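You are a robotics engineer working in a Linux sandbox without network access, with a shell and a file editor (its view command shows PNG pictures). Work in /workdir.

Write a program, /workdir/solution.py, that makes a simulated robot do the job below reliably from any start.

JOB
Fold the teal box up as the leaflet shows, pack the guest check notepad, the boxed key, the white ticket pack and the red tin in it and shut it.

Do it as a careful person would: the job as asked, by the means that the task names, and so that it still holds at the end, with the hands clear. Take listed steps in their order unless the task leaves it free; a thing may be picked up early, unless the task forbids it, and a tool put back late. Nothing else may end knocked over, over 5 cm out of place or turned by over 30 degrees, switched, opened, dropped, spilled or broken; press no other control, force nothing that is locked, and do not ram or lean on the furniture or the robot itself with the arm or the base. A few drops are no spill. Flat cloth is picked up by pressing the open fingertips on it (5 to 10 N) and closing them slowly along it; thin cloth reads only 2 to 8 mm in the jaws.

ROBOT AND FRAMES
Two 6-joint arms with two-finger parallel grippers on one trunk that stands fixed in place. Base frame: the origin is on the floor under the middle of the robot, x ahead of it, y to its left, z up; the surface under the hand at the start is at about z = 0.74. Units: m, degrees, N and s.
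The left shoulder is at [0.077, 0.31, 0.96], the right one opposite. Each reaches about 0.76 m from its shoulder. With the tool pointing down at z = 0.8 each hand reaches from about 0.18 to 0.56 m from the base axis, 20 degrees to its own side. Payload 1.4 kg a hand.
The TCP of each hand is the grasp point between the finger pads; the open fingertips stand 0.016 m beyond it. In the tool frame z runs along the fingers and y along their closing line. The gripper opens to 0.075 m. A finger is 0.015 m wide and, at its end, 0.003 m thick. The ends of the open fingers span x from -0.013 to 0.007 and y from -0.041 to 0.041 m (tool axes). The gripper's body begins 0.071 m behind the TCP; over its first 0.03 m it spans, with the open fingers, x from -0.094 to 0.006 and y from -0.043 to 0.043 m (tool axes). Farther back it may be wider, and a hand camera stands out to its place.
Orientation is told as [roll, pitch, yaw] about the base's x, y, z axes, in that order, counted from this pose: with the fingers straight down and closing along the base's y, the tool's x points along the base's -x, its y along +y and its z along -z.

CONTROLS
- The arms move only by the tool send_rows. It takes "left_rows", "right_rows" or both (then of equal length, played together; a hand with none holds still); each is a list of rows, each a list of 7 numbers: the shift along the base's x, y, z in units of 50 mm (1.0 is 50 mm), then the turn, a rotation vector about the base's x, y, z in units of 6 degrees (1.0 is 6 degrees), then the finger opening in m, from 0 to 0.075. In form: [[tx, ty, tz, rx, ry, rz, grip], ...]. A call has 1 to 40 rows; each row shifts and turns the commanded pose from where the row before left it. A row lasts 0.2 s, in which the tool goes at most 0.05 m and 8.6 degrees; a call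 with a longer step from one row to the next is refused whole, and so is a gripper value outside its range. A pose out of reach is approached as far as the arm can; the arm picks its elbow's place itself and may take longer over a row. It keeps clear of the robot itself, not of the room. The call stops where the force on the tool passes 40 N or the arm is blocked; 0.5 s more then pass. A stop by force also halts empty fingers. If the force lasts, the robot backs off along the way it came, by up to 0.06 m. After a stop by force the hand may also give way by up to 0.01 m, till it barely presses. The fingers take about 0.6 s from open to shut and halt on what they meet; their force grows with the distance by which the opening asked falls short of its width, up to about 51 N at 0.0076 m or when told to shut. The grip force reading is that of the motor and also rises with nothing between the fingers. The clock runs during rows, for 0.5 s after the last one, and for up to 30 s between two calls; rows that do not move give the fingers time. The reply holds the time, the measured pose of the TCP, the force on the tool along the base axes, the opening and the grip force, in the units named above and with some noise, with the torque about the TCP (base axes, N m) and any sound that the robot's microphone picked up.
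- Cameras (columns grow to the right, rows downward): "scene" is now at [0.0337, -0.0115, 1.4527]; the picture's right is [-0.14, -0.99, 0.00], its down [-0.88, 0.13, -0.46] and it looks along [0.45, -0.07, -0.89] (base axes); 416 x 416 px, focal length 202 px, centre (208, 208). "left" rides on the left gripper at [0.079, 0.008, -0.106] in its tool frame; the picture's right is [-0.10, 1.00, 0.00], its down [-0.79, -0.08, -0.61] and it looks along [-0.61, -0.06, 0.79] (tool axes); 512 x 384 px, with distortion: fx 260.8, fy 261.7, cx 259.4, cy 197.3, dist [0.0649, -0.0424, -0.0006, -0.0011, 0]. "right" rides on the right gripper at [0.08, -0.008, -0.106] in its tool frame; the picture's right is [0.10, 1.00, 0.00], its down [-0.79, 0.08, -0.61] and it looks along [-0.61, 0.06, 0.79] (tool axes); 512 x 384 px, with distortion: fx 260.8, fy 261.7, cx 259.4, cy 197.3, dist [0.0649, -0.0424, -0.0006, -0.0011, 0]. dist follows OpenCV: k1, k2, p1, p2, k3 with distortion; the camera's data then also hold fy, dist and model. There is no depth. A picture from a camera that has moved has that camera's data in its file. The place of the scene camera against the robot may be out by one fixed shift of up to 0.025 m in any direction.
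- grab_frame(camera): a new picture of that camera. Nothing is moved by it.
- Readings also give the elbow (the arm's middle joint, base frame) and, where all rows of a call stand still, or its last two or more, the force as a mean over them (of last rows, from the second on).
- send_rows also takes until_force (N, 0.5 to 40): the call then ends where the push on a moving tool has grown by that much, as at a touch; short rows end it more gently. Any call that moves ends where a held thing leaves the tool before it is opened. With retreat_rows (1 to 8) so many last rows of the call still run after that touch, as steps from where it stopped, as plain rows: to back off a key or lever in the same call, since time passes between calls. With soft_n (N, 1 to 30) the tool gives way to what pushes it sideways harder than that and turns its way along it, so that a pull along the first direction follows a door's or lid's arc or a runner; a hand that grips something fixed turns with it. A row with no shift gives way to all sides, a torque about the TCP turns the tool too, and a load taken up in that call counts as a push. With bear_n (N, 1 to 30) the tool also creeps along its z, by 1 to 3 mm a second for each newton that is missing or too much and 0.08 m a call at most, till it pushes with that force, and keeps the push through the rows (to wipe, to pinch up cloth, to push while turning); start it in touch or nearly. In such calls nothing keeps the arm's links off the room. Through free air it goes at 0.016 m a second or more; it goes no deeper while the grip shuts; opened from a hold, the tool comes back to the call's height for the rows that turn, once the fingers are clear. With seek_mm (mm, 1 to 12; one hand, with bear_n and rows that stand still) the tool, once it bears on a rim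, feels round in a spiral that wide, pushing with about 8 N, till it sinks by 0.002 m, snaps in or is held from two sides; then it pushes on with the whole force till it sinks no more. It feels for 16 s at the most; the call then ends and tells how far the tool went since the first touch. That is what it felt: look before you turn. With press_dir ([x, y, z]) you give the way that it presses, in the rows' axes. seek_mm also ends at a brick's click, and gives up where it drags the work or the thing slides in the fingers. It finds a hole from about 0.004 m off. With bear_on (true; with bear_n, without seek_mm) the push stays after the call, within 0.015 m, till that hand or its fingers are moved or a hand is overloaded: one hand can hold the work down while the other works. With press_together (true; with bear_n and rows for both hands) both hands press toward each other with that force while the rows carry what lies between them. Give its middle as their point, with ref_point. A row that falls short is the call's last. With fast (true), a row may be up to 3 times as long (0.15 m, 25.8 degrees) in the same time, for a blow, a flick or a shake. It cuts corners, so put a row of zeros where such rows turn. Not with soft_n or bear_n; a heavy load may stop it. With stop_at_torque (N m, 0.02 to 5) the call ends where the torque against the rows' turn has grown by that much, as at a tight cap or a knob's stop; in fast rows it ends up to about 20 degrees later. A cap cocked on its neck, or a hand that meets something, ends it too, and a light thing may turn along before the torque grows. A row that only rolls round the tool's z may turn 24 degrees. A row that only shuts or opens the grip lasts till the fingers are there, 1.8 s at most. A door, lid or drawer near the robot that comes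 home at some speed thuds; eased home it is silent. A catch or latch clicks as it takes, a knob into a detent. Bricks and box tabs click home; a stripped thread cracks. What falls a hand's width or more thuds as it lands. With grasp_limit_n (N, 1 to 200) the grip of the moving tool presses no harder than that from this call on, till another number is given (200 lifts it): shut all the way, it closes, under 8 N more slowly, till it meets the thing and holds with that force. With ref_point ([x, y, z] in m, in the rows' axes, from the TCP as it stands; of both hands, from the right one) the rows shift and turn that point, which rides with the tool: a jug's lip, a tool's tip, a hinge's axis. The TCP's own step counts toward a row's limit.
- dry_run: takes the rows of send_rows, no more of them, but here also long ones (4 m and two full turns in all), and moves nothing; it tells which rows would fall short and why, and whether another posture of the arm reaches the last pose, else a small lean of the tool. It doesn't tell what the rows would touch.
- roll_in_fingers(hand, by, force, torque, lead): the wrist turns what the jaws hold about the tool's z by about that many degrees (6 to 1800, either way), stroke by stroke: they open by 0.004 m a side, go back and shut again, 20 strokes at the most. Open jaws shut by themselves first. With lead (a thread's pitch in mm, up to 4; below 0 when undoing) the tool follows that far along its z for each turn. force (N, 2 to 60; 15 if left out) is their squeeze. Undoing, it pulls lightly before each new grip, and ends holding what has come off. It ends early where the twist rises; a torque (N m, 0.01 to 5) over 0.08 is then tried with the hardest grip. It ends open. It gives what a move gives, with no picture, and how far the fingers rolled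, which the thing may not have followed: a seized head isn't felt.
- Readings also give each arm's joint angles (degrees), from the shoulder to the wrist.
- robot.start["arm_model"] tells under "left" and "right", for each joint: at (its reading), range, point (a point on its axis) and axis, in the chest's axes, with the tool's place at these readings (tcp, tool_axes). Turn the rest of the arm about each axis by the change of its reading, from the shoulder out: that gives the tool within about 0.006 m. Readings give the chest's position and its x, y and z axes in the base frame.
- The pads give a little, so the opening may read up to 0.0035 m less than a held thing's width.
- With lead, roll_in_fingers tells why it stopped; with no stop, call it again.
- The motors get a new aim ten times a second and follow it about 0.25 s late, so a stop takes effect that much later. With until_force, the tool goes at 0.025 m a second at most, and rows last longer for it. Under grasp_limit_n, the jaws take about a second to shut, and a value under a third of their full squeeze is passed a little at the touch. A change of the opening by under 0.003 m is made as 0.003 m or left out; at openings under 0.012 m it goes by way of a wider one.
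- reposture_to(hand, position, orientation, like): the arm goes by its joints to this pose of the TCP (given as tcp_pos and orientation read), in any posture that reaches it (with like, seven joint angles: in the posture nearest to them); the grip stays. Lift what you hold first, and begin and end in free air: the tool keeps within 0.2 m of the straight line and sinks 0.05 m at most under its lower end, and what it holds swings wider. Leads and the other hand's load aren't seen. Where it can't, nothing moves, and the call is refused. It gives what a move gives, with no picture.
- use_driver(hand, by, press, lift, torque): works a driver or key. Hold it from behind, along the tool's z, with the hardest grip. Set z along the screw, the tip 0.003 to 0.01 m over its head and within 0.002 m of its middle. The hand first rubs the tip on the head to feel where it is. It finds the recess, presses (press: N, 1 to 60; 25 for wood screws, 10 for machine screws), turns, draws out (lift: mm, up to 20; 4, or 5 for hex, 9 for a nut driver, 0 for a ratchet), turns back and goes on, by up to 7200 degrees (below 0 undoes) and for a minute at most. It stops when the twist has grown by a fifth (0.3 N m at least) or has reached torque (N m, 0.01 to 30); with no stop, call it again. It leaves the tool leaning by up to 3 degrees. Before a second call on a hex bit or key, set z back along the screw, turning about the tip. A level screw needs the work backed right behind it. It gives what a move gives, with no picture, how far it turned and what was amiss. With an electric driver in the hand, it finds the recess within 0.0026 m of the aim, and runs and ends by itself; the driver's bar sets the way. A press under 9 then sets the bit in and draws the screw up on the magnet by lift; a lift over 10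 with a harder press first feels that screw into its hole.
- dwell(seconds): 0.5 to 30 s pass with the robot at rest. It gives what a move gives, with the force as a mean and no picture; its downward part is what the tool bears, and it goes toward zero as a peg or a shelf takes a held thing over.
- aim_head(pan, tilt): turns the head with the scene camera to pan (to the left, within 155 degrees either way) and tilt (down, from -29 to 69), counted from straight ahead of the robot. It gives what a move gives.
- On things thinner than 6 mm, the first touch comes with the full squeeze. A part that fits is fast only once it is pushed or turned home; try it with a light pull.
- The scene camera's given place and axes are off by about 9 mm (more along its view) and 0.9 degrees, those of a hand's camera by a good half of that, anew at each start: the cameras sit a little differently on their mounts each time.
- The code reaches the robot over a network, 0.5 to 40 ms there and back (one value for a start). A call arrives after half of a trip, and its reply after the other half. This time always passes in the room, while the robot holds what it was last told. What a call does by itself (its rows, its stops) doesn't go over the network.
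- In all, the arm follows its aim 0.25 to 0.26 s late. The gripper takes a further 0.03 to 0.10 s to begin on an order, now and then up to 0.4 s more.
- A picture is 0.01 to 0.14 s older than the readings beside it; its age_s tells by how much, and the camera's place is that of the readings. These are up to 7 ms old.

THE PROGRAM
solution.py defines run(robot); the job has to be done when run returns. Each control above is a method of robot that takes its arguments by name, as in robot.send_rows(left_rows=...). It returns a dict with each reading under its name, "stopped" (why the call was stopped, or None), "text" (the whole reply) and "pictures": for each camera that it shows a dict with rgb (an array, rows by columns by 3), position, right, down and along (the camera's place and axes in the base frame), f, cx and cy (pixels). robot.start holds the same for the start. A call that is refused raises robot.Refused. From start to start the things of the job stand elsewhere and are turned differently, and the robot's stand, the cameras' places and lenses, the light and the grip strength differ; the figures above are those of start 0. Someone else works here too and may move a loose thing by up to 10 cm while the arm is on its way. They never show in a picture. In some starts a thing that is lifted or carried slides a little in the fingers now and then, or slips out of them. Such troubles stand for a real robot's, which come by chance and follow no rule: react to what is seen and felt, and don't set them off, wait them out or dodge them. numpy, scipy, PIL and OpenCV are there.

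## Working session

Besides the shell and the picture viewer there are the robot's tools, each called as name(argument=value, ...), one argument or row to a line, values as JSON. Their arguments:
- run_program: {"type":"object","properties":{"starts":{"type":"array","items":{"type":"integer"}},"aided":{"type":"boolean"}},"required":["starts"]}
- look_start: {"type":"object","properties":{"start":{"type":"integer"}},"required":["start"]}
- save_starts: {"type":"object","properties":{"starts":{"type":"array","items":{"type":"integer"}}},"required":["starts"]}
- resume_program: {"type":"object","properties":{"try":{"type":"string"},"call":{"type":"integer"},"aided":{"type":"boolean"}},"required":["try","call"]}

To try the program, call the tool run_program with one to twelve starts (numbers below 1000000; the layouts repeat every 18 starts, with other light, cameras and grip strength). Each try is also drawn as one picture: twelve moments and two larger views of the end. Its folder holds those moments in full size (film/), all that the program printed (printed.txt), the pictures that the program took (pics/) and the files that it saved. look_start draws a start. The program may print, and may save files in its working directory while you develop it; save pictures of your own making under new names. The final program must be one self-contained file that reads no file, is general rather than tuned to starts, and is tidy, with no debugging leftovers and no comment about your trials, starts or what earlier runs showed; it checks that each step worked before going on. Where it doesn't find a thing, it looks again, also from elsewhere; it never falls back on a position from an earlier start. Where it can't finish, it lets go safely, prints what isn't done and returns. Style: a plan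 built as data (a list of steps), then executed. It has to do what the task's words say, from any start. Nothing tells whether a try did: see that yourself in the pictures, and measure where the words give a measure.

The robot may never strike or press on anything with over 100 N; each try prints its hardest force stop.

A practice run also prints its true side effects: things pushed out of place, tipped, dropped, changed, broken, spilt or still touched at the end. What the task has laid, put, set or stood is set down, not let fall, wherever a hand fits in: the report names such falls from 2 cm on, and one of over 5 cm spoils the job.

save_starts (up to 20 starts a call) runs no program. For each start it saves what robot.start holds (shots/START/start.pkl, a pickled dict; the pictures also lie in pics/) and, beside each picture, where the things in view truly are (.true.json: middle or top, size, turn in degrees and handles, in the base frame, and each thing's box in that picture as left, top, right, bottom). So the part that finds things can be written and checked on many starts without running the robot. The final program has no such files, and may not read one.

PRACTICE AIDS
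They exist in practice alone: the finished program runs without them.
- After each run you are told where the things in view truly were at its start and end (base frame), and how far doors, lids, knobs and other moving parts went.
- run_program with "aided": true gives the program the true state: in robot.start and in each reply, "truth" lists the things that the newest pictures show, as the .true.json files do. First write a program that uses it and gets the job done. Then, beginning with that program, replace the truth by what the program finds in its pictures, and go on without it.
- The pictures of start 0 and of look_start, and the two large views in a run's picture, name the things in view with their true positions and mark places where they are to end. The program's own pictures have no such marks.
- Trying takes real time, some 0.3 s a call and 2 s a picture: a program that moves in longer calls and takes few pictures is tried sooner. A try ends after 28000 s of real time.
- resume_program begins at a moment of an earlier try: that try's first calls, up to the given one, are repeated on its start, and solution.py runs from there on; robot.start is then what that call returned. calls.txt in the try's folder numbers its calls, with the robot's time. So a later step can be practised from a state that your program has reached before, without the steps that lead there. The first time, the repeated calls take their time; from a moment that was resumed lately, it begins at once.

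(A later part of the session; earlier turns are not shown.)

```bash
cd /workdir; cat src/fit.py src/rig.py src/calib.py
```

```text
def _rim():
    """Points along the outlines of the panels: panel, place, outward normal, and whether it is a crease."""
    rows = []
    for k, (name, (_, _, _, outline)) in enumerate(PANELS.items()):
        for a, b in zip(outline, np.roll(outline, -1, 0)):
            count = int(np.linalg.norm(b - a) / .005)
            normal = unit([b[1] - a[1], a[0] - b[0]])
            normal *= np.sign(np.dot(a - outline.mean(0), normal))
            for p in a + np.outer((np.arange(count) + .5) / max(count, 1), b - a):
                beyond = [n for n in NAMES if depth_inside(PANELS[n][3], p + normal * .0005) > 0]
                if not beyond or beyond[0] == PANELS[name][0]:
                    rows.append((k, [*p, 0], [*normal, 0], bool(beyond)))
    return [np.array(column) for column in zip(*rows)]


RIM_PANEL, RIM_POINT, RIM_NORMAL, RIM_CREASE = _rim()
RIM_MOVED = np.array([[n in carried_by(name) for n in NAMES[1:]] for name in NAMES])[RIM_PANEL]


def rim_in_view(view, box):
    """The rim points that the picture should show: number, place, pixel, outward direction in the picture."""
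    F = np.array([box.frames[n] for n in NAMES])[RIM_PANEL]
    eye, up = view.T[:3, 3], F[:, :3, 2]
    face = np.sign(((eye - F[:, :3, 3]) * up).sum(1))[:, None]
    P = np.einsum('nij,nj->ni', F[:, :3, :3], RIM_POINT) + F[:, :3, 3] + up * (1 + face) * CARD / 2
    N = np.einsum('nij,nj->ni', F[:, :3, :3], RIM_NORMAL)
    uv = view.project(P)
    level = np.array([0] + [abs(box.angles[n]) < 12 for n in NAMES[1:]], bool)[RIM_PANEL]
    k = np.flatnonzero((sample(view.free, uv[None])[0] > 0) & (~RIM_CREASE | (level & (face[:, 0] > 0))))
    k = k[~box.hides(eye, P[k])]
    P, N, up, face, uv = P[k], N[k], up[k], face[k], uv[k]
    along = view.project(P + .001 * np.cross(N, up)) - uv
    out = np.column_stack([-along[:, 1], along[:, 0]]) / (np.linalg.norm(along, axis=1)[:, None] + 1e-9)
    cut_shows = ((eye - P) * N).sum(1)[:, None] > 0
    out *= np.sign(((view.project(P + .001 * (N - .5 * cut_shows * face * up)) - uv) * out).sum(1))[:, None]
    return k, P, uv, out


def profiles(image, uv, out, steps):
    """The picture along short lines across an edge, averaged a little along it."""
    S = uv[:, None] + out[:, None] * steps[:, None]
    along = np.column_stack([-out[:, 1], out[:, 0]])[:, None]
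    return np.mean([sample(image, S + k * along).astype(np.float32) for k in (-1.2, 0, 1.2)], 0)


def peaks(response, steps, reach):
    """For each line the offset of its best peak near the middle, and the peak's height."""
    inner = response[:, 1:-1]
    is_peak = (inner >= response[:, :-2]) & (inner >= response[:, 2:]) & (abs(steps[1:-1]) <= reach)
    j = (np.minimum(inner, 4) * is_peak * np.exp(-(steps[1:-1] / reach) ** 2)).argmax(1) + 1
    n = np.arange(len(j))
    a, b, c = response[n, j - 1], response[n, j], response[n, j + 1]
    return steps[j] + .5 * np.clip(.5 * (a - c) / (a - 2 * b + c - 1e-9), -.5, .5), b * is_peak[n, j - 1]


def rim_offsets(view, k, uv, out, reach):
    """By how many pixels the picture's edges lie outside the model's, and which were found."""
    steps = np.arange(-reach - 4, reach + 4.1, .5)
    teal, light, free = (profiles(image, uv, out, steps) for image in (view.teal, view.light, view.free))
    cut = -ndimage.gaussian_filter1d(teal, 2, order=1) / .012 * (ndimage.maximum_filter1d(teal, 11) > .22)
    crease = ndimage.gaussian_filter1d(light, 2.5, order=2) / .0012 * (ndimage.minimum_filter1d(teal, 13) > .15)
    response = np.where(RIM_CREASE[k, None], crease * (reach <= 5), cut) * (ndimage.minimum_filter1d(free, 7) > .9)
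    offset, height = peaks(response, steps, reach)
    return offset, height > 1


def twist(x):
    return frame(Rot.from_rotvec(x[3:6]).as_matrix(), x[:3])


def untwist(T):
    return np.r_[T[:3, 3], Rot.from_matrix(T[:3, :3]).as_rotvec()]


def rim_slopes(view, box, k, P, uv, out):
    """How the rim points move across their edges with the box's pose and with each crease."""
    G = np.stack([((view.project(P + 1e-4 * e) - uv) * out).sum(1) / 1e-4 for e in np.eye(3)], 1)
    R = box.T[:3, :3]
    bends = [(np.cross(box.frames[n][:3, :3] @ PANELS[n][2], P - apply(box.frames[n], PANELS[n][1])) * G).sum(1) for n in NAMES[1:]]
    return np.hstack([G @ R, np.cross(P - box.T[:3, 3], G) @ R, np.column_stack(bends) * RIM_MOVED[k]])


def fit_box(views, start, pose_sigma, angle_sigma, reaches):
    """Draws the model onto the edges in the pictures. Gives it, the share of its rim that was met, and the information."""
    sigma = np.r_[pose_sigma[:3], np.radians(pose_sigma[3:]), np.radians([angle_sigma.get(n, .01) for n in NAMES[1:]])]
    x, box, share, info = np.zeros(len(sigma)), start, 0.0, np.zeros((len(sigma),) * 2)
    for reach in reaches:
        slopes, offsets, expected = [], [], 0
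        for view in views:
            k, P, uv, out = rim_in_view(view, box)
            if len(k) > 3:
                offset, found = rim_offsets(view, k, uv, out, reach)
                slopes.append(rim_slopes(view, box, k, P, uv, out)[found])
                offsets.append(offset[found])
                expected += np.sum(~RIM_CREASE[k] | found)
        if not slopes:
            return start, 0.0, 0 * info
        J, r, step = np.vstack(slopes), np.concatenate(offsets), 0 * x
        for scale in np.maximum(reach * np.array([.5, .3, .2, .15]), .5):
            weight = 1 / (scale ** 2 + (r - J @ step) ** 2) ** 2 * scale ** 2 / 4
            info = J.T @ (J * weight[:, None])
            step = np.linalg.solve(info + np.diag(sigma ** -2), J.T @ (weight * r) - x / sigma ** 2)
        x += step
        box = Box(start.T @ twist(x), {n: start.angles[n] + d for n, d in zip(NAMES[1:], np.degrees(x[6:]))})
        share = np.sum(abs(r - J @ step) < 1.2) / max(expected, 40)
    return box, share, info


def place_by_outline(view, box, turns, span, cell=0.004):
    """Lays the box's outline over the teal patch in the picture, as both fall on the table."""
    n, m = int((span + .42) / cell), int(.42 / cell)
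    middle, eye = np.array([*box.T[:2, 3], TABLE + CARD]), view.T[:3, 3]
    steps = np.arange(-n, n + 1) * cell
    uv = view.project(grid(frame(None, middle), steps, steps))
    votes = np.clip((sample(view.teal, uv) - .2) * 10, -1, 1) * sample(view.free, uv)
    best = (-np.inf, box)
    for turn in turns:
        turned = box.at(about(EZ, middle, turn) @ box.T)
        shape = np.zeros((2 * m + 1,) * 2, np.uint8)
        for name in NAMES:
            P = turned.corners(name) - eye
            P = eye + P * (middle[2] - eye[2]) / np.minimum(P[:, 2:], -.02) - middle
            cv2.fillConvexPoly(shape, np.round((P[:, 1::-1] / cell + m) * 8).astype(np.int32), 1, shift=3)
        match = cv2.matchTemplate(votes.astype(np.float32), shape.astype(np.float32), cv2.TM_CCORR)
        i, j = np.unravel_index(match.argmax(), match.shape)
        score = match[i, j] * cell ** 2
        if score > best[0]:
            best = (score, box.at(shifted(turned.T, np.array([i + m - n, j + m - n, 0]) * cell)))
    return best[1], best[0]


class Failed(Exception):
    """A step that did not come off."""


class Rig:
    """The two arms and the cameras. Its poses are real ones: the motors' readings put right by the calibration."""

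    def __init__(self, robot):
        self.robot = robot
        self.reply = robot.start
        self.offsets = {h: np.zeros(6) for h in HANDS}
        self.mounts = {camera: np.eye(4) for camera in (*HANDS, 'scene')}
        self.aim = {h: self.read_pose(h) for h in HANDS}
        self.grip = {h: float(np.clip(self.gap(h), 0, OPEN)) for h in HANDS}

    def call(self, control, **arguments):
        try:
            self.reply = {**self.reply, 'stopped': None, **getattr(self.robot, control)(**arguments)}
        except self.robot.Refused as refusal:
            raise Failed(f'{control} was refused: {refusal}') from None
        return self.reply

    def gap(self, hand):
        return self.reply[hand + '_finger_gap']

    def force(self, hand):
        return np.array(self.reply[hand + '_contact_force'])

    def torque(self, hand):
        return np.array(self.reply[hand + '_wrist_torque'])

    def read_pose(self, hand):
        R = Rot.from_euler('xyz', self.reply[hand + '_orientation'], degrees=True).as_matrix()
        return frame(R @ DOWN, self.reply[hand + '_tcp_pos'])

    def to_real(self, hand, T):
        return forward(hand, inverse(hand, T)[0] + self.offsets[hand])

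    def to_motor(self, hand, T):
        """The pose to ask the motors for, held within their range."""
        return forward(hand, np.clip(inverse(hand, T)[0] - self.offsets[hand], *(Q_RANGE + (.5, -.5)).T))

    def pose(self, hand):
        return self.to_real(hand, self.read_pose(hand))

    def target(self, hand):
        return self.to_real(hand, self.aim[hand])

    def joints(self, hand):
        return inverse(hand, self.pose(hand))[0]

    def move(self, paths, grip=None, step=0.04, turn=7.0, rest=0, **options):
        """Takes the hands through lists of poses, in step with each other. Tells whether they got to the end.

        A hand's grip is one opening, or one for each of its poses."""
        paths = {**{h: [] for h in grip or {}}, **paths}
        count = max(max(map(len, paths.values())), 1)
        legs = {h: [self.aim[h]] + [self.to_motor(h, T) for T in path] for h, path in paths.items()}
        legs = {h: way + way[-1:] * (count + 1 - len(way)) for h, way in legs.items()}
        grips = {h: np.broadcast_to({**self.grip, **(grip or {})}[h], count) for h in paths}
        rows = {h: [] for h in paths}
        for i in range(count):
            pieces = max(max(np.linalg.norm(way[i + 1][:3, 3] - way[i][:3, 3]) / step,
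                             np.linalg.norm(turn_between(way[i], way[i + 1])) / turn, 1) for way in legs.values())
            pieces = int(np.ceil(pieces - 1e-6))
            for h, way in legs.items():
                row = np.r_[(way[i + 1][:3, 3] - way[i][:3, 3]) / .05, turn_between(way[i], way[i + 1]) / 6] / pieces
                rows[h] += [[*row.tolist(), float(grips[h][i])]] * pieces
        for h in paths:
            self.grip[h] = float(grips[h][-1])
            rows[h] += [[0.0] * 6 + [self.grip[h]]] * rest
        for first in range(0, max(map(len, rows.values())), 40):
            reply = self.call('send_rows', **{h + '_rows': r[first:first + 40] for h, r in rows.items()}, **options)
            if reply['stopped'] or 'out of reach' in reply['text']:
                self.aim.update({h: self.read_pose(h) for h in paths})
                return False
        self.aim.update({h: way[-1] for h, way in legs.items()})
        return True

    def route(self, hand, T, height):
        """A way through free air: straight up to a height, over by the joints, straight down."""
        up, down = ([shifted(end, EZ * rise) for rise in np.linspace(0, most, int(np.ceil(most / .045)) + 1)]
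                    for end in (self.target(hand), T) for most in [max(height - end[2, 3], 0)])
        a, b = (np.clip(inverse(hand, way[-1])[0], *Q_RANGE.T) for way in (up, down))
        count = int(max(np.abs(b - a).max() / 7, np.linalg.norm(down[-1][:3, 3] - up[-1][:3, 3]) / .035)) + 1
        over = [forward(hand, a + (b - a) * s) for s in np.linspace(0, 1, count + 1)[1:-1]]
        return up[1:] + [shifted(P, EZ * max(height - P[2, 3], 0)) for P in over] + down[::-1]

    def travel(self, targets, height=TABLE + .13, **options):
        if not self.move({h: self.route(h, T, height) for h, T in targets.items()}, step=.048, turn=8.4, **options):
            raise Failed(f"an arm was stopped on its way: {self.reply['stopped'] or 'out of reach'}")

    def park_pose(self, hand):
        return frame(rot(EZ, 30 * SIDE[hand]) @ DOWN, [.24, .45 * SIDE[hand], 1.0])

    def park(self, *hands):
        self.travel({h: self.park_pose(h) for h in hands})

    def look(self, camera):
        view = View(self.call('grab_frame', camera=camera)['pictures'][camera])
        view.camera, view.told = camera, view.T
        view.tool = self.read_pose(camera) if camera in HANDS else None
        view.T = self.camera_pose(view)
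        for hand in HANDS:
            view.hide(arm_parts(hand, self.joints(hand), self.gap(hand)), 4 if camera == 'scene' else 7)
        return view

    def camera_pose(self, view):
        if view.tool is None:
            return view.told @ self.mounts['scene']
        return self.to_real(view.camera, view.tool) @ inv(view.tool) @ view.told @ self.mounts[view.camera]


# Leans of the hand (outward, sideways, about itself) from which it looks at the flat box to learn its own errors.
SURVEY = {'right': [(0, 0, 0), (-22, 0, -85), (10, 35, -30), (-25, -30, 25), (28, -20, 70), (0, 10, 100), (-12, -40, -50)],
          'left': [(0, 0, 0), (-15, 10, 60), (25, 30, 20), (5, -30, -25), (35, -10, -45), (10, 0, -85), (-10, 20, -20)]}


def leaning(hand, point, outward, sideways, spin):
    """Tool axes for a hand near a point, counted from the plane of its arm."""
    pan = np.degrees(np.arctan2(point[1] - .3 * SIDE[hand], point[0] - .06))
    return rot(EZ, pan) @ rot(EY, -outward) @ rot(EX, sideways) @ rot(EZ, spin) @ DOWN


def survey_pose(hand, box, lean, lens):
    """A pose with that lean from which the hand's camera sees much of the box's outline, widely spread."""
    rim = apply(box.T, RIM_POINT[~RIM_CREASE])
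    mount = inv(lens.tool) @ lens.told
    options = []
    for point in block(np.arange(.24, .56, .04), np.arange(-.5, .25, .05), (TABLE + .13, TABLE + .19)):
        T = frame(leaning(hand, point, *lean), point)
        if joint_room(hand, T) > 8 and apply(T, HAND_CORNERS)[:, 0].max() < rim[:, 0].max():
            P = apply(inv(T @ mount), rim)
            uv = lens.pixels(P)
            seen = sample(lens.free, uv[None])[0] > 0
            if seen.sum() > 30:
                options.append((np.sum(seen / np.linalg.norm(P, axis=1)) * np.linalg.det(np.cov(uv[seen].T)) ** .5, T))
    return max(options, key=lambda option: option[0])[1] if options else None


def finger_ends(hand):
    """The points of the open fingers that the hand's camera sees as their ends."""
    return block((.0035,), np.array([-1, 1]) * (OPEN / 2 + .0021) - .001 * SIDE[hand], (.014,))


def finger_pixels(views):
    """The ends of what stays dark in all of a hand's pictures."""
    view, pixels = views[0], []
    light = np.percentile([v.smooth[..., 1] for v in views], 60, axis=0)
    for u, v in np.round(view.pixels(apply(inv(view.told) @ view.tool, finger_ends(view.camera)))).astype(int):
        patch = cv2.resize(light[v - 35:v + 35, u - 30:u + 30], None, fx=4, fy=4, interpolation=cv2.INTER_CUBIC)
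        labels, _ = ndimage.label(patch < np.mean(np.percentile(patch, (3, 60))))
        rows, columns = np.nonzero(labels == np.bincount(labels[-1], minlength=2)[1:].argmax() + 1)
        end = rows < rows.min() + 20
        pixels.append([u - 30 + (columns[end].mean() - 1.5) / 4, v - 35 + (rows[end].mean() - 1.5) / 4])
    return np.array(pixels)


def sighting(view, box, turns, span):
    """The flat box as one picture has it: its pose in the camera's axes and a weight, or None."""
    rough, _ = place_by_outline(view, box, turns, span)
    reaches = (6, 4, 3, 3, 2, 2) if view.camera == 'scene' else (20, 14, 10, 7, 5, 4, 3, 3)
    found, share, info = fit_box([view], rough, (.03, .03, .03, 4, 4, 5), {}, reaches)
    if share < .55:
        return None
    unexplained = np.diag(np.r_[[.001] * 3, [.0035] * 3] ** 2)
    spread = np.linalg.inv(info[:6, :6] + np.eye(6)) + unexplained
    return view, inv(view.T) @ found.T, np.linalg.cholesky(np.linalg.inv(spread)).T


def solve_calibration(rig, sightings, fingers, box):
    """Sets the joint offsets and camera mounts that make all sightings agree, and gives the box's place."""
    sigma = np.r_[[1.2, 1.2, 1.2, 3, 3, 3] * 2, [.005, .005, .007, .007, .007, .007] * 2,
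                  [.02, .02, .02, .012, .012, .012], .2, .2, 30, .002]
    start = frame(rot(EZ, yaw_of(box.T)), [*box.T[:2, 3], TABLE])

    def adopt(u):
        p = u * sigma
        rig.offsets = {'left': p[:6], 'right': p[6:12]}
        rig.mounts = {'left': twist(p[12:18]), 'right': twist(p[18:24]), 'scene': twist(p[24:30])}
        return start @ frame(rot(EZ, p[32]), [p[30], p[31], p[33]])

    def misfit(u):
        T = adopt(u)
        errors = [W @ untwist(inv(rig.camera_pose(view) @ seen) @ T) for view, seen, W in sightings]
        errors += [(view.pixels(apply(inv(view.told @ rig.mounts[view.camera]) @ view.tool, finger_ends(view.camera))) - uv).ravel()
                   for view, uv in fingers]
        return np.concatenate([e / (1 + e @ e / 40) ** .25 for e in errors] + [u])

    return box.at(adopt(least_squares(misfit, np.zeros(len(sigma)), ftol=1e-4).x))


def calibrate(rig):
    """Finds the flat box and uses it as the target that shows the errors of the arms and cameras."""
    rig.travel({h: rig.park_pose(h) for h in HANDS}, grip=dict.fromkeys(HANDS, OPEN))
    rig.call('aim_head', pan=-10, tilt=60)
    first = sighting(rig.look('scene'), Box(frame(None, [.42, -.15, TABLE])), range(0, 360, 4), .35)
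    if first is None:
        raise Failed('the flat box was not found')
    sightings, fingers = [first], []
    box = Box(first[0].T @ first[1])
    for hand in ('right', 'left'):
        views = [rig.look(hand)]
        for lean in SURVEY[hand]:
            T = survey_pose(hand, box, lean, views[0])
            if T is not None:
                rig.travel({hand: T}, rest=2)
                views.append(rig.look(hand))
                seen = sighting(views[-1], box, range(-12, 13, 3), .06)
                if seen is not None:
                    sightings.append(seen)
                    box = solve_calibration(rig, sightings, fingers, box)
        fingers.append((views[0], finger_pixels(views)))
        rig.park(hand)
    return solve_calibration(rig, sightings, fingers, box)
```

```bash
cd /workdir; cat src/job.py
```

```text
SPAN = {'side': WALL, 'wing': WING_X - LID_X, 'flap': FLAP_END - LID_END, 'inner': INNER_Y - INNER_END, 'front': WALL}


def crease_frame(box, name, along=0.0):
    """Axes on a crease: x the way its panel points when flat, y along the crease, z off the panel it hangs on."""
    parent, point, axis, _ = PANELS[name]
    return box.frames[parent] @ frame(np.column_stack([np.cross(EZ, axis), -axis, EZ]), point + along * np.abs(axis))


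def polar(radius, degrees):
    return radius * np.array([np.cos(np.radians(degrees)), np.sin(np.radians(degrees))])


class Stance:
    """A hand over a crease with its jaws closing across it. Places are (outward, up) from the crease;
    side tells how far outward of the jaws' middle the fingertip lies that is meant."""

    def __init__(self, box, name, hand, along, slant, flip):
        self.name, self.hand, self.along, self.slant, self.flip = name, hand, along, slant, flip
        self.length = SPAN[name.rstrip('+-')]
        self.anchor(box)

    def anchor(self, box):
        self.K = crease_frame(box, self.name, self.along)

    def pose(self, lean, place, side=0.0):
        R = self.K[:3, :3] @ rot(EY, -lean) @ rot(EX, self.slant) @ axes(-EZ, self.flip * EY)
        return tip_pose(R, apply(self.K, [place[0], 0, place[1]]), self.flip * side)

    def pressing(self, force, lean, place, side=0.0):
        force = (0, -force) if np.isscalar(force) else force
        return loaded(self.hand, self.pose(lean, place, side), self.K[:3, :3] @ [force[0], 0, force[1]], (0, self.flip * side, TIP))

    def tip(self, rig, side=0.0):
        return apply(inv(self.K) @ rig.pose(self.hand), [0, self.flip * side, TIP])[::2]

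    def lean(self, rig):
        out, up = self.tip(rig, .01) - self.tip(rig)
        return np.degrees(np.arctan2(up, out))


class Job:
    def __init__(self, rig):
        self.rig = rig
        self.box = None

    def obstacles(self, without=()):
        keep = [k for k, name in enumerate(NAMES) if name not in without]
        F = np.array([self.box.frames[n] for n in NAMES])[RIM_PANEL]
        P = np.einsum('nij,nj->ni', F[:, :3, :3], RIM_POINT) + F[:, :3, 3]
        return P[np.isin(RIM_PANEL, keep) & (P[:, 2] > TABLE + .012)]

    def room(self, hand, poses, gap, obstacles):
        joints = min(joint_room(hand, T) for T in poses)
        if joints < 0:
            return joints - 100
        body = np.vstack(hand_parts(gap)[8:])
        return min(joints, *(1000 * min(hand_clearance(T, gap, obstacles), apply(T, body)[:, 2].min() - TABLE - .018) for T in poses))

    def choose(self, what, options):
        """options: (room, awkwardness, value)."""
        room, _, value = max(options, key=lambda o: min(o[0], 10) - o[1])
        print('  choose', what, round(room, 1), {k: v for k, v in vars(value).items() if k in ('hand', 'along', 'slant', 'flip')} if isinstance(value, Stance) else '')
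        if room < 0:
            raise Failed(f'no hand gets at {what}')
        return value

    def observe(self, *cameras, unsure=None):
        views = [self.rig.look(camera) for camera in cameras]
        sigma = {**{n: 4 if abs(a) > 3 else .5 for n, a in self.box.angles.items()}, **(unsure or {})}
        box = self.box
        if 'scene' in cameras:
            box, _ = place_by_outline(views[cameras.index('scene')], box, range(-12, 13, 3), .05)
        box, share, _ = fit_box(views, box, (.015, .015, .0015, .4, .4, 5), sigma, (20, 14, 10, 7, 5, 4, 3, 3))
        self.box = box.at(frame(rot(EZ, yaw_of(box.T)), [*box.T[:2, 3], TABLE]))
        return share

    def stance_for(self, name, places, hands, pry_lean, lean):
        others = self.obstacles([n for n in NAMES if name in carried_by(n)])

        def options():
            for hand, along, slant, flip in itertools.product(hands, places, (0, -15, 15, -30, 30), (1, -1)):
                s = Stance(self.box, name, hand, along, slant, flip)
                poses = [s.pose(-2, (.025, 0)), s.pose(pry_lean, (-.01, 0), -OPEN / 2), s.pose(0, (.025, .07))]
                tight = min(self.room(hand, poses, OPEN, others), self.room(hand, [s.pose(lean, polar(.035, 90 + lean))], .01, others))
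                stretch = max(60 - inverse(hand, poses[0])[0][2], 0)
                yield tight, abs(slant) / 4 + 10 * abs(along - places[0]) + stretch / 4, s

        return self.choose(name, options())

    def pry(self, s, most, level):
        """Bends a flat panel up a little: one fingertip holds the card down, the other lifts the panel by its cut edge."""
        rig, hand, inside = self.rig, s.hand, .012
        wide = min(OPEN, s.length + inside + .009)
        place, lean = np.array([-inside, CARD / 2]), -1.0
        for _ in range(3):
            rig.move({hand: [s.pose(lean, (place[0], z), -wide / 2) for z in (.012, 0)]}, grip={hand: wide}, step=.04, rest=1)
            rig.move({hand: [s.pressing(21, lean, place, -wide / 2)]}, step=.02)
            self.trace(s, 'press', False)
            miss = s.tip(rig, -wide / 2)[0] + inside
            if abs(miss) < .0035:
                break
            place[0] -= .8 * miss
        for _ in range(4):
            on_outer = np.dot(rig.torque(hand), s.K[:3, 1]) < 0
            if not on_outer and s.lean(rig) < level:
                break
            lean += .5 if on_outer else -.7
            rig.move({hand: [s.pressing(21, lean, place, -wide / 2)]})
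            self.trace(s, f'level {lean:.1f}', False)
        rig.move({hand: [s.pressing(21, lean, place, -wide / 2 + .001)]}, grip={hand: 0}, grasp_limit_n=13, rest=3)
        gap = rig.gap(hand)
        place = (s.tip(rig, -gap / 2)[0], CARD / 2)
        self.trace(s, 'pinch', False)
        for limit, leans in zip((12, 11), np.array_split(np.arange(2, most + 1, 4), 2)):
            rig.move({hand: [s.pressing(21, lean, place, -gap / 2) for lean in leans]}, grasp_limit_n=limit)
        self.trace(s, 'leant')
        rig.move({hand: [s.pressing(force, lean, place, -OPEN / 2) for force, lean in zip((10, 5, 2, 0), np.array([.8, .6, .4, .2]) * most)]
                  + [s.pose(0, (-inside, z), -OPEN / 2) for z in (.01, .06)]}, grip={hand: OPEN}, rest=1)

    def lift_edge(self, s, lean):
        """Pries a panel till its edge stays clear of the table. Gives its angle."""
        rig, hand = self.rig, s.hand
        rig.travel({hand: s.pose(0, (.025, .06))}, grip={hand: OPEN}, rest=2)
        for level in (.2, -.4, .6, -.8, .2, -.4, None):
            self.observe(hand, 'scene', unsure={s.name: 8})
            s.anchor(self.box)
            angle = self.box.angles[s.name] + self.box.angles['top'] * (s.name == 'inner')
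            if angle > 10:
                return angle
            if level is None:
                raise Failed(f'the {s.name} would not come off the table')
            self.pry(s, lean, level)

    def climb(self, s, angle):
        """Shuts the jaws on a panel that stands up a little, rising with it till it is upright between them."""
        rig, hand = self.rig, s.hand
        depth = s.length * np.sin(np.radians(min(angle + 2, 24))) + .001
        gaps = np.array([s.length - .008, .036, .028, .021, .015, .009, 0])
        path = [s.pressing(6, 0, polar(s.length, np.degrees(np.arctan2(depth, gap))) - (0, depth), gap / 2) for gap in gaps]
        rig.move({hand: [s.pose(-1, (-.010, .01), -OPEN / 2), s.pressing(5, -1, (-.010, CARD / 2), -OPEN / 2)]}, step=.02, rest=1)
        self.trace(s, 'back')
        rig.move({hand: path[:1]}, grip={hand: gaps[0]}, grasp_limit_n=200, rest=2)
        rig.move({hand: path[1:]}, grip={hand: gaps[1:]}, rest=1)
        self.trace(s, 'climbed', False)
        for limit in (45, 200):
            rig.move({}, grip={hand: 0}, grasp_limit_n=limit)
        self.trace(s, 'shut')
        return .0006 < rig.gap(hand) < .004

    def take_panel(self, s, lean=30):
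        """Ends with the panel upright between the jaws."""
        for _ in range(3):
            if self.climb(s, self.lift_edge(s, lean)):
                return
            self.rig.move({s.hand: [s.pose(0, (.025, .06))]}, grip={s.hand: OPEN}, rest=2)
        raise Failed('no grip')

    def bend(self, s, most, lean, seconds=8, force=7):
        """Bends the panel in the jaws far over, so that it springs back to about upright. Ends with open jaws round it."""
        rig, hand = self.rig, s.hand
        x, radius = s.tip(rig)
        s.K = s.K @ frame(None, [x, 0, 0])

        def bending(angle, force):
            beyond = np.radians(max(angle - 90 - lean, 0))
            gap = (s.length - radius) * np.sin(beyond) + CARD if beyond else 0
            return s.pressing(force, min(angle - 90, lean), polar(radius, angle), gap / 2), gap

        path, gaps = zip(*(bending(a, force) for a in np.r_[np.linspace(90, 90 + lean, 7)[1:], np.linspace(90 + lean, most, 3)[1:]]))
        rig.move({hand: path}, grip={hand: gaps}, rest=2)
        rig.call('dwell', seconds=seconds)
        self.trace(s, f'held r={radius:.3f}')
        rig.move({hand: [s.pose(a - 90, polar(radius + .002, a)) for a in np.linspace(90 + lean - 6, 90, 6)]}, grip={hand: .03})

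    def fold_flap(self, name, places, most, hands=HANDS, lean=38, seconds=8):
        rig = self.rig
        s = self.stance_for(name, places, hands, 30, lean)
        hand = s.hand
        self.take_panel(s)
        self.bend(s, most, lean, seconds)
        rig.move({hand: [s.pose(0, (0, .11))]}, rest=2)
        self.box = self.box.bent({name: .635 * most - 6.3})
        self.observe(hand, 'scene', unsure={name: 8})

    def raise_front(self, hands):
        rig = self.rig
        s = self.stance_for('inner', (0, -.015, .015, -.034, .034), hands, 22, 36)
        hand = s.hand
        self.take_panel(s, 22)
        self.bend(s, 160, 36, force=4)
        radius = .032
        rig.move({hand: [s.pose(0, (0, radius))]}, rest=1)
        self.trace(s, 'upright')
        rig.move({}, grip={hand: 0}, grasp_limit_n=200, rest=2)
        s.name = 'front'
        s.anchor(self.box)
        way = [(5, 98), (15, 108), (30, 120), (45, 130), (60, 138), (75, 143), (85, 145)]
        path = [s.pressing(polar(-3, f) + polar(f / 70, f + 90), w - 90, polar(WALL + .0044, f) + polar(radius, w)) for f, w in way]
        rig.move({hand: path}, rest=2)
        rig.call('dwell', seconds=6)
        self.trace(s, 'raised')
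        rig.move({hand: [s.pose(w - 90, polar(WALL + .0044, f) + polar(radius, w)) for f, w in ((70, 140), (50, 132))]})
        rig.move({}, grip={hand: .025}, rest=1)
        rig.move({hand: [s.pose(42, polar(WALL + .0044, 50) + polar(.075, 132)), s.pose(0, (.01, .15))]}, rest=2)
        self.box = self.box.bent({'front': 48, 'inner': 82})
        self.observe(hand, 'scene', unsure={'front': 10, 'inner': 10})

    def roll_front(self, hand):
        rig = self.rig
        s = self.choose('roll', [(min(joint_room(hand, s.pose(lean, (0, .05))) for lean in (0, -35)), 0, s)
                                 for flip in (1, -1) for s in [Stance(self.box, 'front', hand, .01 * flip, 0, flip)]])
        start = self.box.angles['front']

        def behind(angle, lean):
            corner = polar(WALL + .0044, angle) + polar(.0015, angle - 90)
            return corner + polar(.012, max(lean + 90, angle) + 180)

        first = behind(start, 0) + (.008, 0)
        rig.travel({hand: s.pose(0, first + (0, .07), OPEN / 2)}, grip={hand: OPEN})
        rig.move({hand: [s.pose(0, first, OPEN / 2)]}, step=.025, rest=1)
        self.trace(s, 'behind')
        way = list(zip(np.linspace(start, 90, 6), (0, 0, -5, -15, -25, -35)))
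        rig.move({hand: [s.pressing((-k * .4, -.5), lean, behind(a, lean), OPEN / 2) for k, (a, lean) in enumerate(way)]}, step=.01, rest=1)
        self.trace(s, 'up')
        hinge = np.array([-.002, WALL + .004])
        for angle, radius, force in ((160, .036, 1), (180, .039, 2), (200, .041, 3), (220, .043, 6), (235, .044, 7), (250, .045, 6), (260, .045, 4), (270, .045, 3)):
            inner = hinge + polar(radius, angle) + polar(.002, angle - 90)
            outer = np.array([.0015, min(.046, inner[1])])
            gap = np.linalg.norm(inner - outer)
            lean = -np.degrees(np.arcsin((inner[1] - outer[1]) / gap))
            rig.move({hand: [s.pressing((-1, -force), lean, (inner + outer) / 2)]}, grip={hand: gap if angle < 270 else 0}, step=.01, rest=1, grasp_limit_n=200)
            self.trace(s, f'rolled {angle}')
        rig.move({hand: [s.pose(0, (-.002, .02))]}, grip={hand: .02})
        rig.move({hand: [s.pose(0, (-.002, z)) for z in (.03, .045, .06, .12)]}, grip={hand: OPEN}, step=.02, rest=2)
        self.box = self.box.bent({'front': 90, 'top': 90, 'inner': 90})
        self.observe(hand, 'scene')

    def flatten_ridge(self, hand):
        """Presses the top of the front wall flat with the sloping side of the fingers."""
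        rig = self.rig
        K = crease_frame(self.box, 'front')

        def pose(lean, place, force=(0, 0)):
            R = K[:3, :3] @ rot(EY, -lean) @ axes(-EZ, EX)
            T = frame(R, apply(K, [place[0], 0, place[1]]) - R @ SLOPE)
            return loaded(hand, T, K[:3, :3] @ [force[0], 0, force[1]], SLOPE)

        def show(tag):
            rig.call('grab_frame', camera=hand)
            t = true_box()
            print('  ', len(LOG), tag, (apply(inv(K) @ rig.pose(hand), SLOPE) * 1000).round(), (K[:3, :3].T @ rig.force(hand)).round(), {n: round(t.angles[n]) for n in ('front', 'top', 'inner', 'side-', 'side+')}, TRUE['teal box']['centre'])

        start = self.box.angles['front']
        first = polar(WALL + .005, start) + (.010, 0)
        rig.travel({hand: pose(-20, first + (.02, .07))}, grip={hand: 0})
        rig.move({hand: [pose(-20, first)]}, step=.025)
        show('behind')
        rig.move({hand: [pose(-20 + 4 * k, polar(WALL + .005, a), (-.3 * k, -.2 * k)) for k, a in enumerate(np.linspace(start, 90, 6))]}, step=.01)
        show('up')
        for lean, force in ((0, 5), (10, 10), (20, 15), (30, 20), (38, 24)):
            rig.move({hand: [pose(lean, (-.002, WALL + .003), polar(force, 225 + lean * .9))]}, step=.015, turn=5, rest=1)
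            show(f'{lean} {force}')
        rig.call('dwell', seconds=6)
        rig.move({hand: [pose(25, (0, WALL + .005)), pose(10, (.02, WALL + .06))]}, step=.02)
        show('off')
        self.box = self.box.bent(true_box().angles)

    def shift_box(self, name, goal):
        """Takes the box by a standing wall and slides it."""
        rig = self.rig
        options = []
        for hand, flip in itertools.product(HANDS, (1, -1)):
            s = Stance(self.box, name, hand, 0, 0, flip)
            T = s.pose(0, (0, .03))
            options.append((min(joint_room(hand, P) for P in (T, goal @ inv(self.box.T) @ T)), 0, s))
        s = self.choose('wall', options)
        hand, T = s.hand, s.pose(0, (0, .03))
        rig.travel({hand: T}, grip={hand: .035}, height=TABLE + .10)
        rig.move({}, grip={hand: 0}, grasp_limit_n=200, rest=2)
        rig.move({hand: [blend(self.box.T, goal, k) @ inv(self.box.T) @ T for k in np.linspace(0, 1, 5)[1:]]}, step=.015, turn=4, rest=2)
        self.box = self.box.at(goal)
        s.anchor(self.box)
        rig.move({}, grip={hand: .035}, rest=1)
        rig.move({hand: [s.pose(0, (0, .11))]}, rest=2)
        self.observe(hand, 'scene')

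    def hold_down(self, hand, point):
        rig = self.rig
        point = apply(self.box.T, [*point, CARD])
        options = [(joint_room(hand, T), abs(pitch - 30) / 5 + abs(abs(spin) - 90) / 30, T) for pitch in (30, 20, 10, 0) for spin in (-90, -60, 60, 90)
                   for T in [tip_pose(leaning(hand, point, pitch, 0, spin), point)]]
        T = self.choose('hold', options)
        rig.travel({hand: shifted(T, .015 * EZ)}, grip={hand: 0}, height=TABLE + .10)
        rig.move({hand: [T, loaded(hand, T, -18 * EZ)]}, step=.02, rest=1)

    def fold_ear(self, name, hand, most=140):
        rig = self.rig
        side = PANELS[name][0]

        def pose(angle, flip, up=0.0):
            K = crease_frame(self.box.bent({side: 88}), name, np.sign(PANELS[name][3][0, 0]) * (HX + .033 + up))
            out, top = K[:3, :3] @ rot(EY, -angle) @ EX, K[:3, 1] * np.sign(K[2, 1])
            return tip_pose(axes(-top, flip * out), K[:3, 3] + out * (.035 + .004 * flip))

        flip = self.choose(name, [(min(joint_room(hand, pose(a, f)) for a in np.linspace(0, most, 8)), 0, f) for f in (1, -1)])
        rig.travel({hand: pose(0, flip, .06)}, grip={hand: .035}, height=TABLE + .10, rest=2)
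        self.observe(hand)
        start = self.box.angles[name]
        rig.move({hand: [pose(start, flip, .06), pose(start, flip)]}, step=.03, rest=1)
        rig.move({}, grip={hand: 0}, grasp_limit_n=200, rest=2)
        print('  ear gap', rig.gap(hand))
        rig.move({hand: [pose(a, flip) for a in np.linspace(start, most, 19)[1:]]}, turn=8.4, rest=1)
        rig.call('dwell', seconds=8)
        self.trace(Stance(self.box, side, hand, 0, 0, 1), 'ear held')
        rig.move({hand: [pose(a, flip) for a in np.linspace(most, 82, 9)[1:]]}, turn=8.4, rest=1)
        rig.move({}, grip={hand: .025}, rest=1)
        rig.move({hand: [pose(82, flip, .07)]}, rest=2)
        self.box = self.box.bent({name: 82})
        self.observe(hand, unsure={name: 8})
```

```bash
cd /workdir; cat src/dev.py src/e12.py src/e13.py src/e9.py; cat tmp/lib.py tmp/show.py tmp/lay.py
```

```text
import pickle, time, traceback, sys, copy
LOG = []
TRUE = {}
JOB = [None]
GRIP = {}
np.set_printoptions(precision=3, suppress=True, linewidth=200)
TN = {'front': 'front wall', 'top': 'wall top', 'inner': 'inner wall', 'back': 'back wall', 'lid': 'lid', 'flap': 'lid flap'}
for _n, _w in (('-', 'left'), ('+', 'right')):
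    TN.update({'side' + _n: _w + ' side', 'wing' + _n: _w + ' lid wing', 'front ear' + _n: _w + ' front ear', 'back ear' + _n: _w + ' back ear'})
_call = Rig.call


def pack(v):
    if isinstance(v, Box):
        return ('BOX', v.T, v.angles)
    return copy.deepcopy(v)


def snapshot(rig):
    job = JOB[0]
    if LOG:
        LOG[-1]['after'] = dict(offsets=dict(rig.offsets), mounts=dict(rig.mounts), aim=copy.deepcopy(rig.aim), grip={**rig.grip, **GRIP}, true=dict(TRUE),
                                job={k: pack(v) for k, v in vars(job).items() if k != 'rig'} if job else {})


def _logged(self, control, **kw):
    snapshot(self)
    r = _call(self, control, **kw)
    for h in HANDS:
        if h + '_rows' in kw and control == 'send_rows':
            GRIP[h] = kw[h + '_rows'][-1][6]
    if control == 'grab_frame':
        for t in r.get('truth') or []:
            TRUE[t['name']] = t
    rec = {k: v for k, v in r.items() if k not in ('pictures', 'truth')}
    if control == 'grab_frame':
        rec['pictures'] = {kw['camera']: r['pictures'][kw['camera']]}
        rec['truth'] = r.get('truth')
        rec['true'] = dict(TRUE)
    f = sys._getframe(1)
    stack = []
    while f and len(stack) < 6:
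        stack.append(f.f_code.co_name)
        f = f.f_back
    rec.update(control=control, args=kw, aim={h: self.aim[h].copy() for h in HANDS}, offsets=dict(self.offsets), mounts=dict(self.mounts), stack=stack)
    LOG.append(rec)
    if control == 'send_rows' and (r['stopped'] or 'out of reach' in r['text']) and 'until_force' not in kw:
        print('  !', len(LOG), stack[1:4], (r['stopped'] or '')[:90], [l[:150] for l in r['text'].split('\n') if 'reach' in l or 'meet' in l])
    for l in r['text'].split('\n'):
        if control != 'grab_frame' and any(w in l.lower() for w in ('click', 'thud', 'sound', 'heard', 'crack')):
            print('  sound', len(LOG), l[:150])
    return r


Rig.call = _logged


def true_box():
    b = TRUE['teal box']
    return Box(frame(rot(EZ, b['yaw']), [*b['centre'][:2], TABLE]), {n: TRUE.get('teal box ' + t, {}).get('now', 0.0) for n, t in TN.items()})


def run(robot):
    rig = Rig(robot)
    try:
        main(rig)
    except Exception:
        print(traceback.format_exc(limit=-2))
    finally:
        snapshot(rig)
        pickle.dump(LOG, open('log.pkl', 'wb'))


_observe = Job.observe


def _obs(self, *a, **kw):
    before = self.box
    share = _observe(self, *a, **kw)
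    t = true_box()
    if not hasattr(self, 'shift'):
        self.shift = self.box.T @ inv(t.T)
    e = untwist(inv(self.shift @ t.T) @ self.box.T) * [1000, 1000, 1000, 57.3, 57.3, 57.3]
    print(f'  see #{len(LOG)}', self.box.T[:2, 3], round(yaw_of(self.box.T), 1), 'share', round(share, 2), 'err', e[[0, 1, 2, 5]].round().astype(int),
          ' '.join(f'{n}:{a:.0f}/{t.angles[n]:.0f}' for n, a in self.box.angles.items() if abs(a - t.angles[n]) > 3 or abs(before.angles[n] - t.angles[n]) > 2 or n in (kw.get('unsure') or ())))
    LOG[-1].update(guess=(before.T, before.angles), seen=(self.box.T, self.box.angles), observe=(a, kw), shift=self.shift)
    if USE_TRUE_ANGLES:
        if abs(e[:2]).max() > 6:
            self.box = self.box.at(self.shift @ t.T)
        self.box = self.box.bent(t.angles)
    return share


def _trace(self, s, tag, look=True):
    rig, hand = self.rig, s.hand
    g = rig.gap(hand)
    tips = np.r_[s.tip(rig, -g / 2), s.tip(rig, g / 2)] * 1000
    F = s.K[:3, :3].T @ rig.force(hand)
    z = s.K[:3, :3].T @ rig.pose(hand)[:3, 2]
    if TRACE and look:
        rig.call('grab_frame', camera=hand)
    t = true_box()
    print(f'   #{len(LOG)}', s.name, tag, tips.round().astype(int), 'lean', round(s.lean(rig), 1), 'gap', round(g * 1000, 1), rig.reply[hand + '_grip_force'], 'F', F.round().astype(int), round(float(rig.torque(hand) @ s.K[:3, 1]), 1),
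          *([' '.join(f'{n}:{a:.0f}' for n, a in t.angles.items() if abs(a - self.box.angles[n]) > 2), TRUE['teal box']['centre'][:2]] if TRACE and look else []))


USE_TRUE_ANGLES = True
TRACE = True
Job.observe = _obs
Job.trace = _trace


def begin(rig):
    job = JOB[0] = Job(rig)
    if RESUME:
        import base64
        r = pickle.loads(base64.b64decode(RESUME))
        rig.offsets, rig.mounts, rig.aim, rig.grip = r['offsets'], r['mounts'], r['aim'], r['grip']
        TRUE.update(r['true'])
        vars(job).update({k: Box(*v[1:]) if isinstance(v, tuple) and len(v) == 3 and isinstance(v[0], str) else v for k, v in r['job'].items()})
        LOG.extend({'control': 'none', 'text': ''} for _ in range(r['n']))
    return job


def raise2(job):
    rig = job.rig
    s = job.stance_for('inner', (0, -.015, .015, -.034, .034), ['right'], 22, 36)
    hand = s.hand
    x, radius = s.tip(rig)
    print('radius', x, radius)
    s.name = 'front'
    s.anchor(job.box)
    way = [(5, 92), (15, 100), (30, 112), (45, 124), (60, 134), (75, 141), (88, 145)]
    path = [s.pressing(polar(-3, f) + polar(f / 70, f + 90), w - 90, polar(WALL + .0044, f) + polar(radius, w)) for f, w in way]
    rig.move({hand: path}, rest=2)
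    rig.call('dwell', seconds=4)
    job.trace(s, 'raised')
    rig.move({hand: [s.pose(w - 90, polar(WALL + .0044, f) + polar(radius, w)) for f, w in ((70, 122), (50, 100))]})
    rig.move({}, grip={hand: .025}, rest=1)
    rig.move({hand: [s.pose(10, polar(WALL + .0044, 50) + polar(.075, 100)), s.pose(0, (.03, .15))]}, rest=2)
    job.box = job.box.bent({'front': 48, 'inner': 50})
    job.observe(hand, 'scene', unsure={'front': 10, 'inner': 10})


def roll2(job, hand):
    rig, self = job.rig, job
    s = self.choose('roll', [(min(joint_room(hand, s.pose(lean, (0, .05))) for lean in (0, -35)), 0, s)
                             for flip in (1, -1) for s in [Stance(self.box, 'front', hand, .01 * flip, 0, flip)]])
    A = self.box.angles
    f0, w0 = A['front'], A['front'] + A['top'] + A['inner']
    gap = .045

    def pushing(f, w, clear):
        return s.pose(-35, polar(WALL + .0044, f) + polar(.030, w) + polar(clear, w - 90), -gap / 2)

    rig.travel({hand: shifted(pushing(f0, w0, .018), .02 * EZ)}, grip={hand: gap}, height=TABLE + .13)
    rig.move({hand: [pushing(f0, w0, .018)]}, step=.025)
    self.trace(s, 'behind')
    rig.move({hand: [pushing(f0 + k * (88 - f0), w0 + k * (148 - w0), .004) for k in np.linspace(0, 1, 5)]}, step=.012, rest=1)
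    self.trace(s, 'up')
    hinge = np.array([-.002, WALL + .003])
    for angle, radius, force in ((160, .033, 1), (180, .036, 2), (200, .039, 3), (220, .042, 5), (235, .044, 6), (250, .045, 6), (260, .046, 5), (270, .047, 4)):
        inner = hinge + polar(radius, angle) + polar(.002, angle - 90)
        outer = np.array([.0015, min(.046, inner[1])])
        gap = np.linalg.norm(inner - outer)
        lean = -np.degrees(np.arcsin((inner[1] - outer[1]) / gap))
        rig.move({hand: [s.pressing((-1, -force), lean, (inner + outer) / 2)]}, grip={hand: gap if angle < 270 else 0}, step=.01, rest=1, grasp_limit_n=200)
        self.trace(s, f'rolled {angle}')
    for limit, force in ((14, 20), (14, 28), (8, 20)):
        rig.move({hand: [s.pose(0, (-.002, .016))]}, grip={hand: .016}, rest=1)
        rig.move({}, grip={hand: 0}, grasp_limit_n=limit, rest=2)
        self.trace(s, f'light {limit}')
        rig.move({hand: [s.pressing(force, 0, (-.002, .010))]}, step=.01, rest=2)
        self.trace(s, f'drag {force}')
    rig.move({hand: [s.pose(0, (-.002, .02))]}, grip={hand: .02})
    rig.move({hand: [s.pose(0, (-.002, z)) for z in (.03, .045, .06, .12)]}, grip={hand: OPEN}, step=.02, rest=2)
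    self.box = self.box.bent({'front': 90, 'top': 90, 'inner': 90})
    self.observe(hand, 'scene')


def main(rig):
    job = begin(rig)
    roll2(job, 'right')
HEEL = np.array([-.06, 0, -.055])


def main(rig):
    job = self = begin(rig)
    hand = 'right'
    s = Stance(self.box, 'front', hand, -.01, 0, -1)
    x = s.tip(rig)[0]
    rig.move({hand: [s.pose(0, (x, .028))]}, grip={hand: .020}, rest=1)
    s = Stance(self.box, 'front', hand, -.05, -25, -1)

    def heel(lean, inward, force, dx=0, height=.018, **kw):
        T = s.pose(lean, np.array([x + dx, .058]) - polar(.058 - height, 90 + lean))
        rig.move({hand: [loaded(hand, T, s.K[:3, :3] @ [-inward, 0, -force], HEEL)]}, step=.01, turn=5, rest=2, **kw)
        self.trace(s, f'heel {lean} {inward} {force}')

    heel(-3, 0, 0, .002, .03)
    heel(-3, 0, 12, .002)
    heel(-3, 6, 25, .002)
    heel(0, 0, 0, 0, .032)
    rig.move({}, grip={hand: 0}, grasp_limit_n=12, rest=2)
    self.trace(s, 'squeezed')
    rig.move({}, grip={hand: 0}, grasp_limit_n=8, rest=2)
    self.trace(s, 'squeezed')
    heel(0, 0, 8)
    heel(0, 0, 15)
    heel(0, 0, 28)
    heel(0, 6, 30)
    rig.move({}, grip={hand: 0}, grasp_limit_n=200, rest=2)
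    self.trace(s, 'squeezed')
    rig.move({hand: [s.pose(0, (x, .03))]}, grip={hand: .02}, rest=2)
    self.trace(s, 'eased')
    rig.move({hand: [s.pose(0, (-.002, z)) for z in (.045, .06, .09)]}, grip={hand: OPEN}, step=.02, rest=2)
    self.box = self.box.bent({'front': 90, 'top': 90, 'inner': 90})
    self.observe(hand, 'scene')


def main(rig):
    job = self = begin(rig)
    rig.aim['left'] = rig.read_pose('left')
    rig.travel({'right': rig.park_pose('right'), 'left': shifted(rig.target('left'), .15 * EZ)})
    rig.park('left')
    job.fold_flap('wing-', (.215, .205, .225), 150, ['right'], lean=24)
    job.shift_box('side-', frame(rot(EZ, 33), [.45, -.33, TABLE]))
    job.fold_flap('flap', (0, .02, -.02, .04), 173, ['right'], seconds=20)
    job.fold_flap('wing+', (.215, .205, .225), 150, ['right'])
import sys,pickle,glob,os
CORE=open('/workdir/src/ORDER').read().split()
def load(*files):
    src=''.join(open('/workdir/src/'+f).read() for f in files)
    g={}; open('/tmp/_cat.py','w').write(src); exec(compile(src,'/tmp/_cat.py','exec'),g); return {k:v for k,v in g.items() if not k.startswith('__')}
def log(run):
    return pickle.load(open(glob.glob(f'/workdir/runs/{run}*/log.pkl')[0],'rb'))
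def replay(G,r,cal=None):
    """a Rig standing at a log record"""
    class R:
        start=r;Refused=KeyError
        def grab_frame(s,camera): return r
    rig=G['Rig'](R());c=cal or r
    rig.offsets=dict(c['offsets']);rig.mounts=dict(c['mounts'])
    return rig
def view_of(G,r,cal=None):
    return replay(G,r,cal).look(r['args']['camera'])
TN = {'front': 'front wall', 'top': 'wall top', 'inner': 'inner wall', 'back': 'back wall', 'lid': 'lid', 'flap': 'lid flap'}
for _n, _w in (('-', 'left'), ('+', 'right')):
    TN.update({'side' + _n: _w + ' side', 'wing' + _n: _w + ' lid wing', 'front ear' + _n: _w + ' front ear', 'back ear' + _n: _w + ' back ear'})
def tbox(G,r):
    T=r['true'];b=T['teal box']
    return G['Box'](G['frame'](G['rot'](G['EZ'],b['yaw']),[*b['centre'][:2],.74]),{n:T.get('teal box '+t,{}).get('now',0.) for n,t in TN.items()})
def draw(G,v,box,sc=1.0,label=''):
    import cv2,numpy as np
    im=cv2.resize(v.rgb,None,fx=sc,fy=sc,interpolation=cv2.INTER_CUBIC)
    k,P,uv,out=G['rim_in_view'](v,box)
    if len(k):
        o,f=G['rim_offsets'](v,k,uv,out,3)
        for p,a,b in zip(uv,o,f): cv2.circle(im,tuple(int(x) for x in((p+.5)*sc-.5)*4),int(4*max(sc*.7,1)),(255,255,0) if b and abs(a)<1.2 else (255,0,0),-1,shift=2)
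    cv2.putText(im,label,(3,14),0,.5,(255,0,255),2)
    return im
def sheet(ims,cols,out='/workdir/tmp/a.png'):
    import cv2,numpy as np
    H=max(i.shape[0] for i in ims);W=max(i.shape[1] for i in ims)
    ims=[cv2.copyMakeBorder(i,0,H-i.shape[0],0,W-i.shape[1],0) for i in ims]
    while len(ims)%cols: ims.append(ims[0]*0)
    cv2.imwrite(out,np.vstack([np.hstack(ims[i:i+cols]) for i in range(0,len(ims),cols)])[...,::-1])
import sys; sys.path.insert(0,'tmp')
from lib import *
import cv2,numpy as np
L=log(sys.argv[1]); sc=float(sys.argv[2]); ims=[]
for a in sys.argv[3:]:
    r=L[int(a)-1]; im=np.ascontiguousarray(list(r['pictures'].values())[0]['rgb'])
    im=cv2.resize(im,None,fx=sc,fy=sc,interpolation=cv2.INTER_AREA if sc<1 else cv2.INTER_CUBIC); cv2.putText(im,a,(3,14),0,.5,(255,0,255),2); ims.append(im)
sheet(ims,min(len(ims),max(1,int(1560//(512*sc)))))
import sys; sys.path.insert(0,'tmp')
from lib import *
import numpy as np, json
G=load(*CORE); globals().update(G)
IT={'guest check notepad':'N','boxed key':'K','white ticket pack':'T','red tin':'R'}
def things(k):
    d={}
    for c in ('left','right','scene'):
        for t in json.load(open(f'/workdir/shots/{k}/pics/000_{c}.true.json')): d[t['name']]=t
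    return d
if __name__=='__main__':
  for k in range(18):
    d=things(k); b=d['teal box']; out=f"{k:2d} box {b['centre'][0]:.2f},{b['centre'][1]:.2f},{b['yaw']:.0f} "
    for n,c in IT.items():
        if n not in d: out+=f' {c}:? '; continue
        t=d[n]; yaw=t['yaw']+(90 if t['size'][1]>t['size'][0] else 0)
        res=''
        for hand in HANDS:
            best=None
            for slant in (0,10,-10,20,-20,30,-30,40,-40):
                for y in ((yaw,yaw+180) if c!='R' else range(0,360,30)):
                    R=rot(EZ,y)@rot(EY,slant)@DOWN
                    T=tip_pose(R,[*t['centre'][:2],.744])
                    if min(joint_room(hand,T),joint_room(hand,shifted(T,.05*EZ)))>4 and best is None: best=slant
            res+=f"{hand[0]}{'-' if best is None else best} "
        out+=f" {c}:{t['centre'][0]:.2f},{t['centre'][1]:.2f},{yaw%180:.0f} {res}"
    print(out)
```

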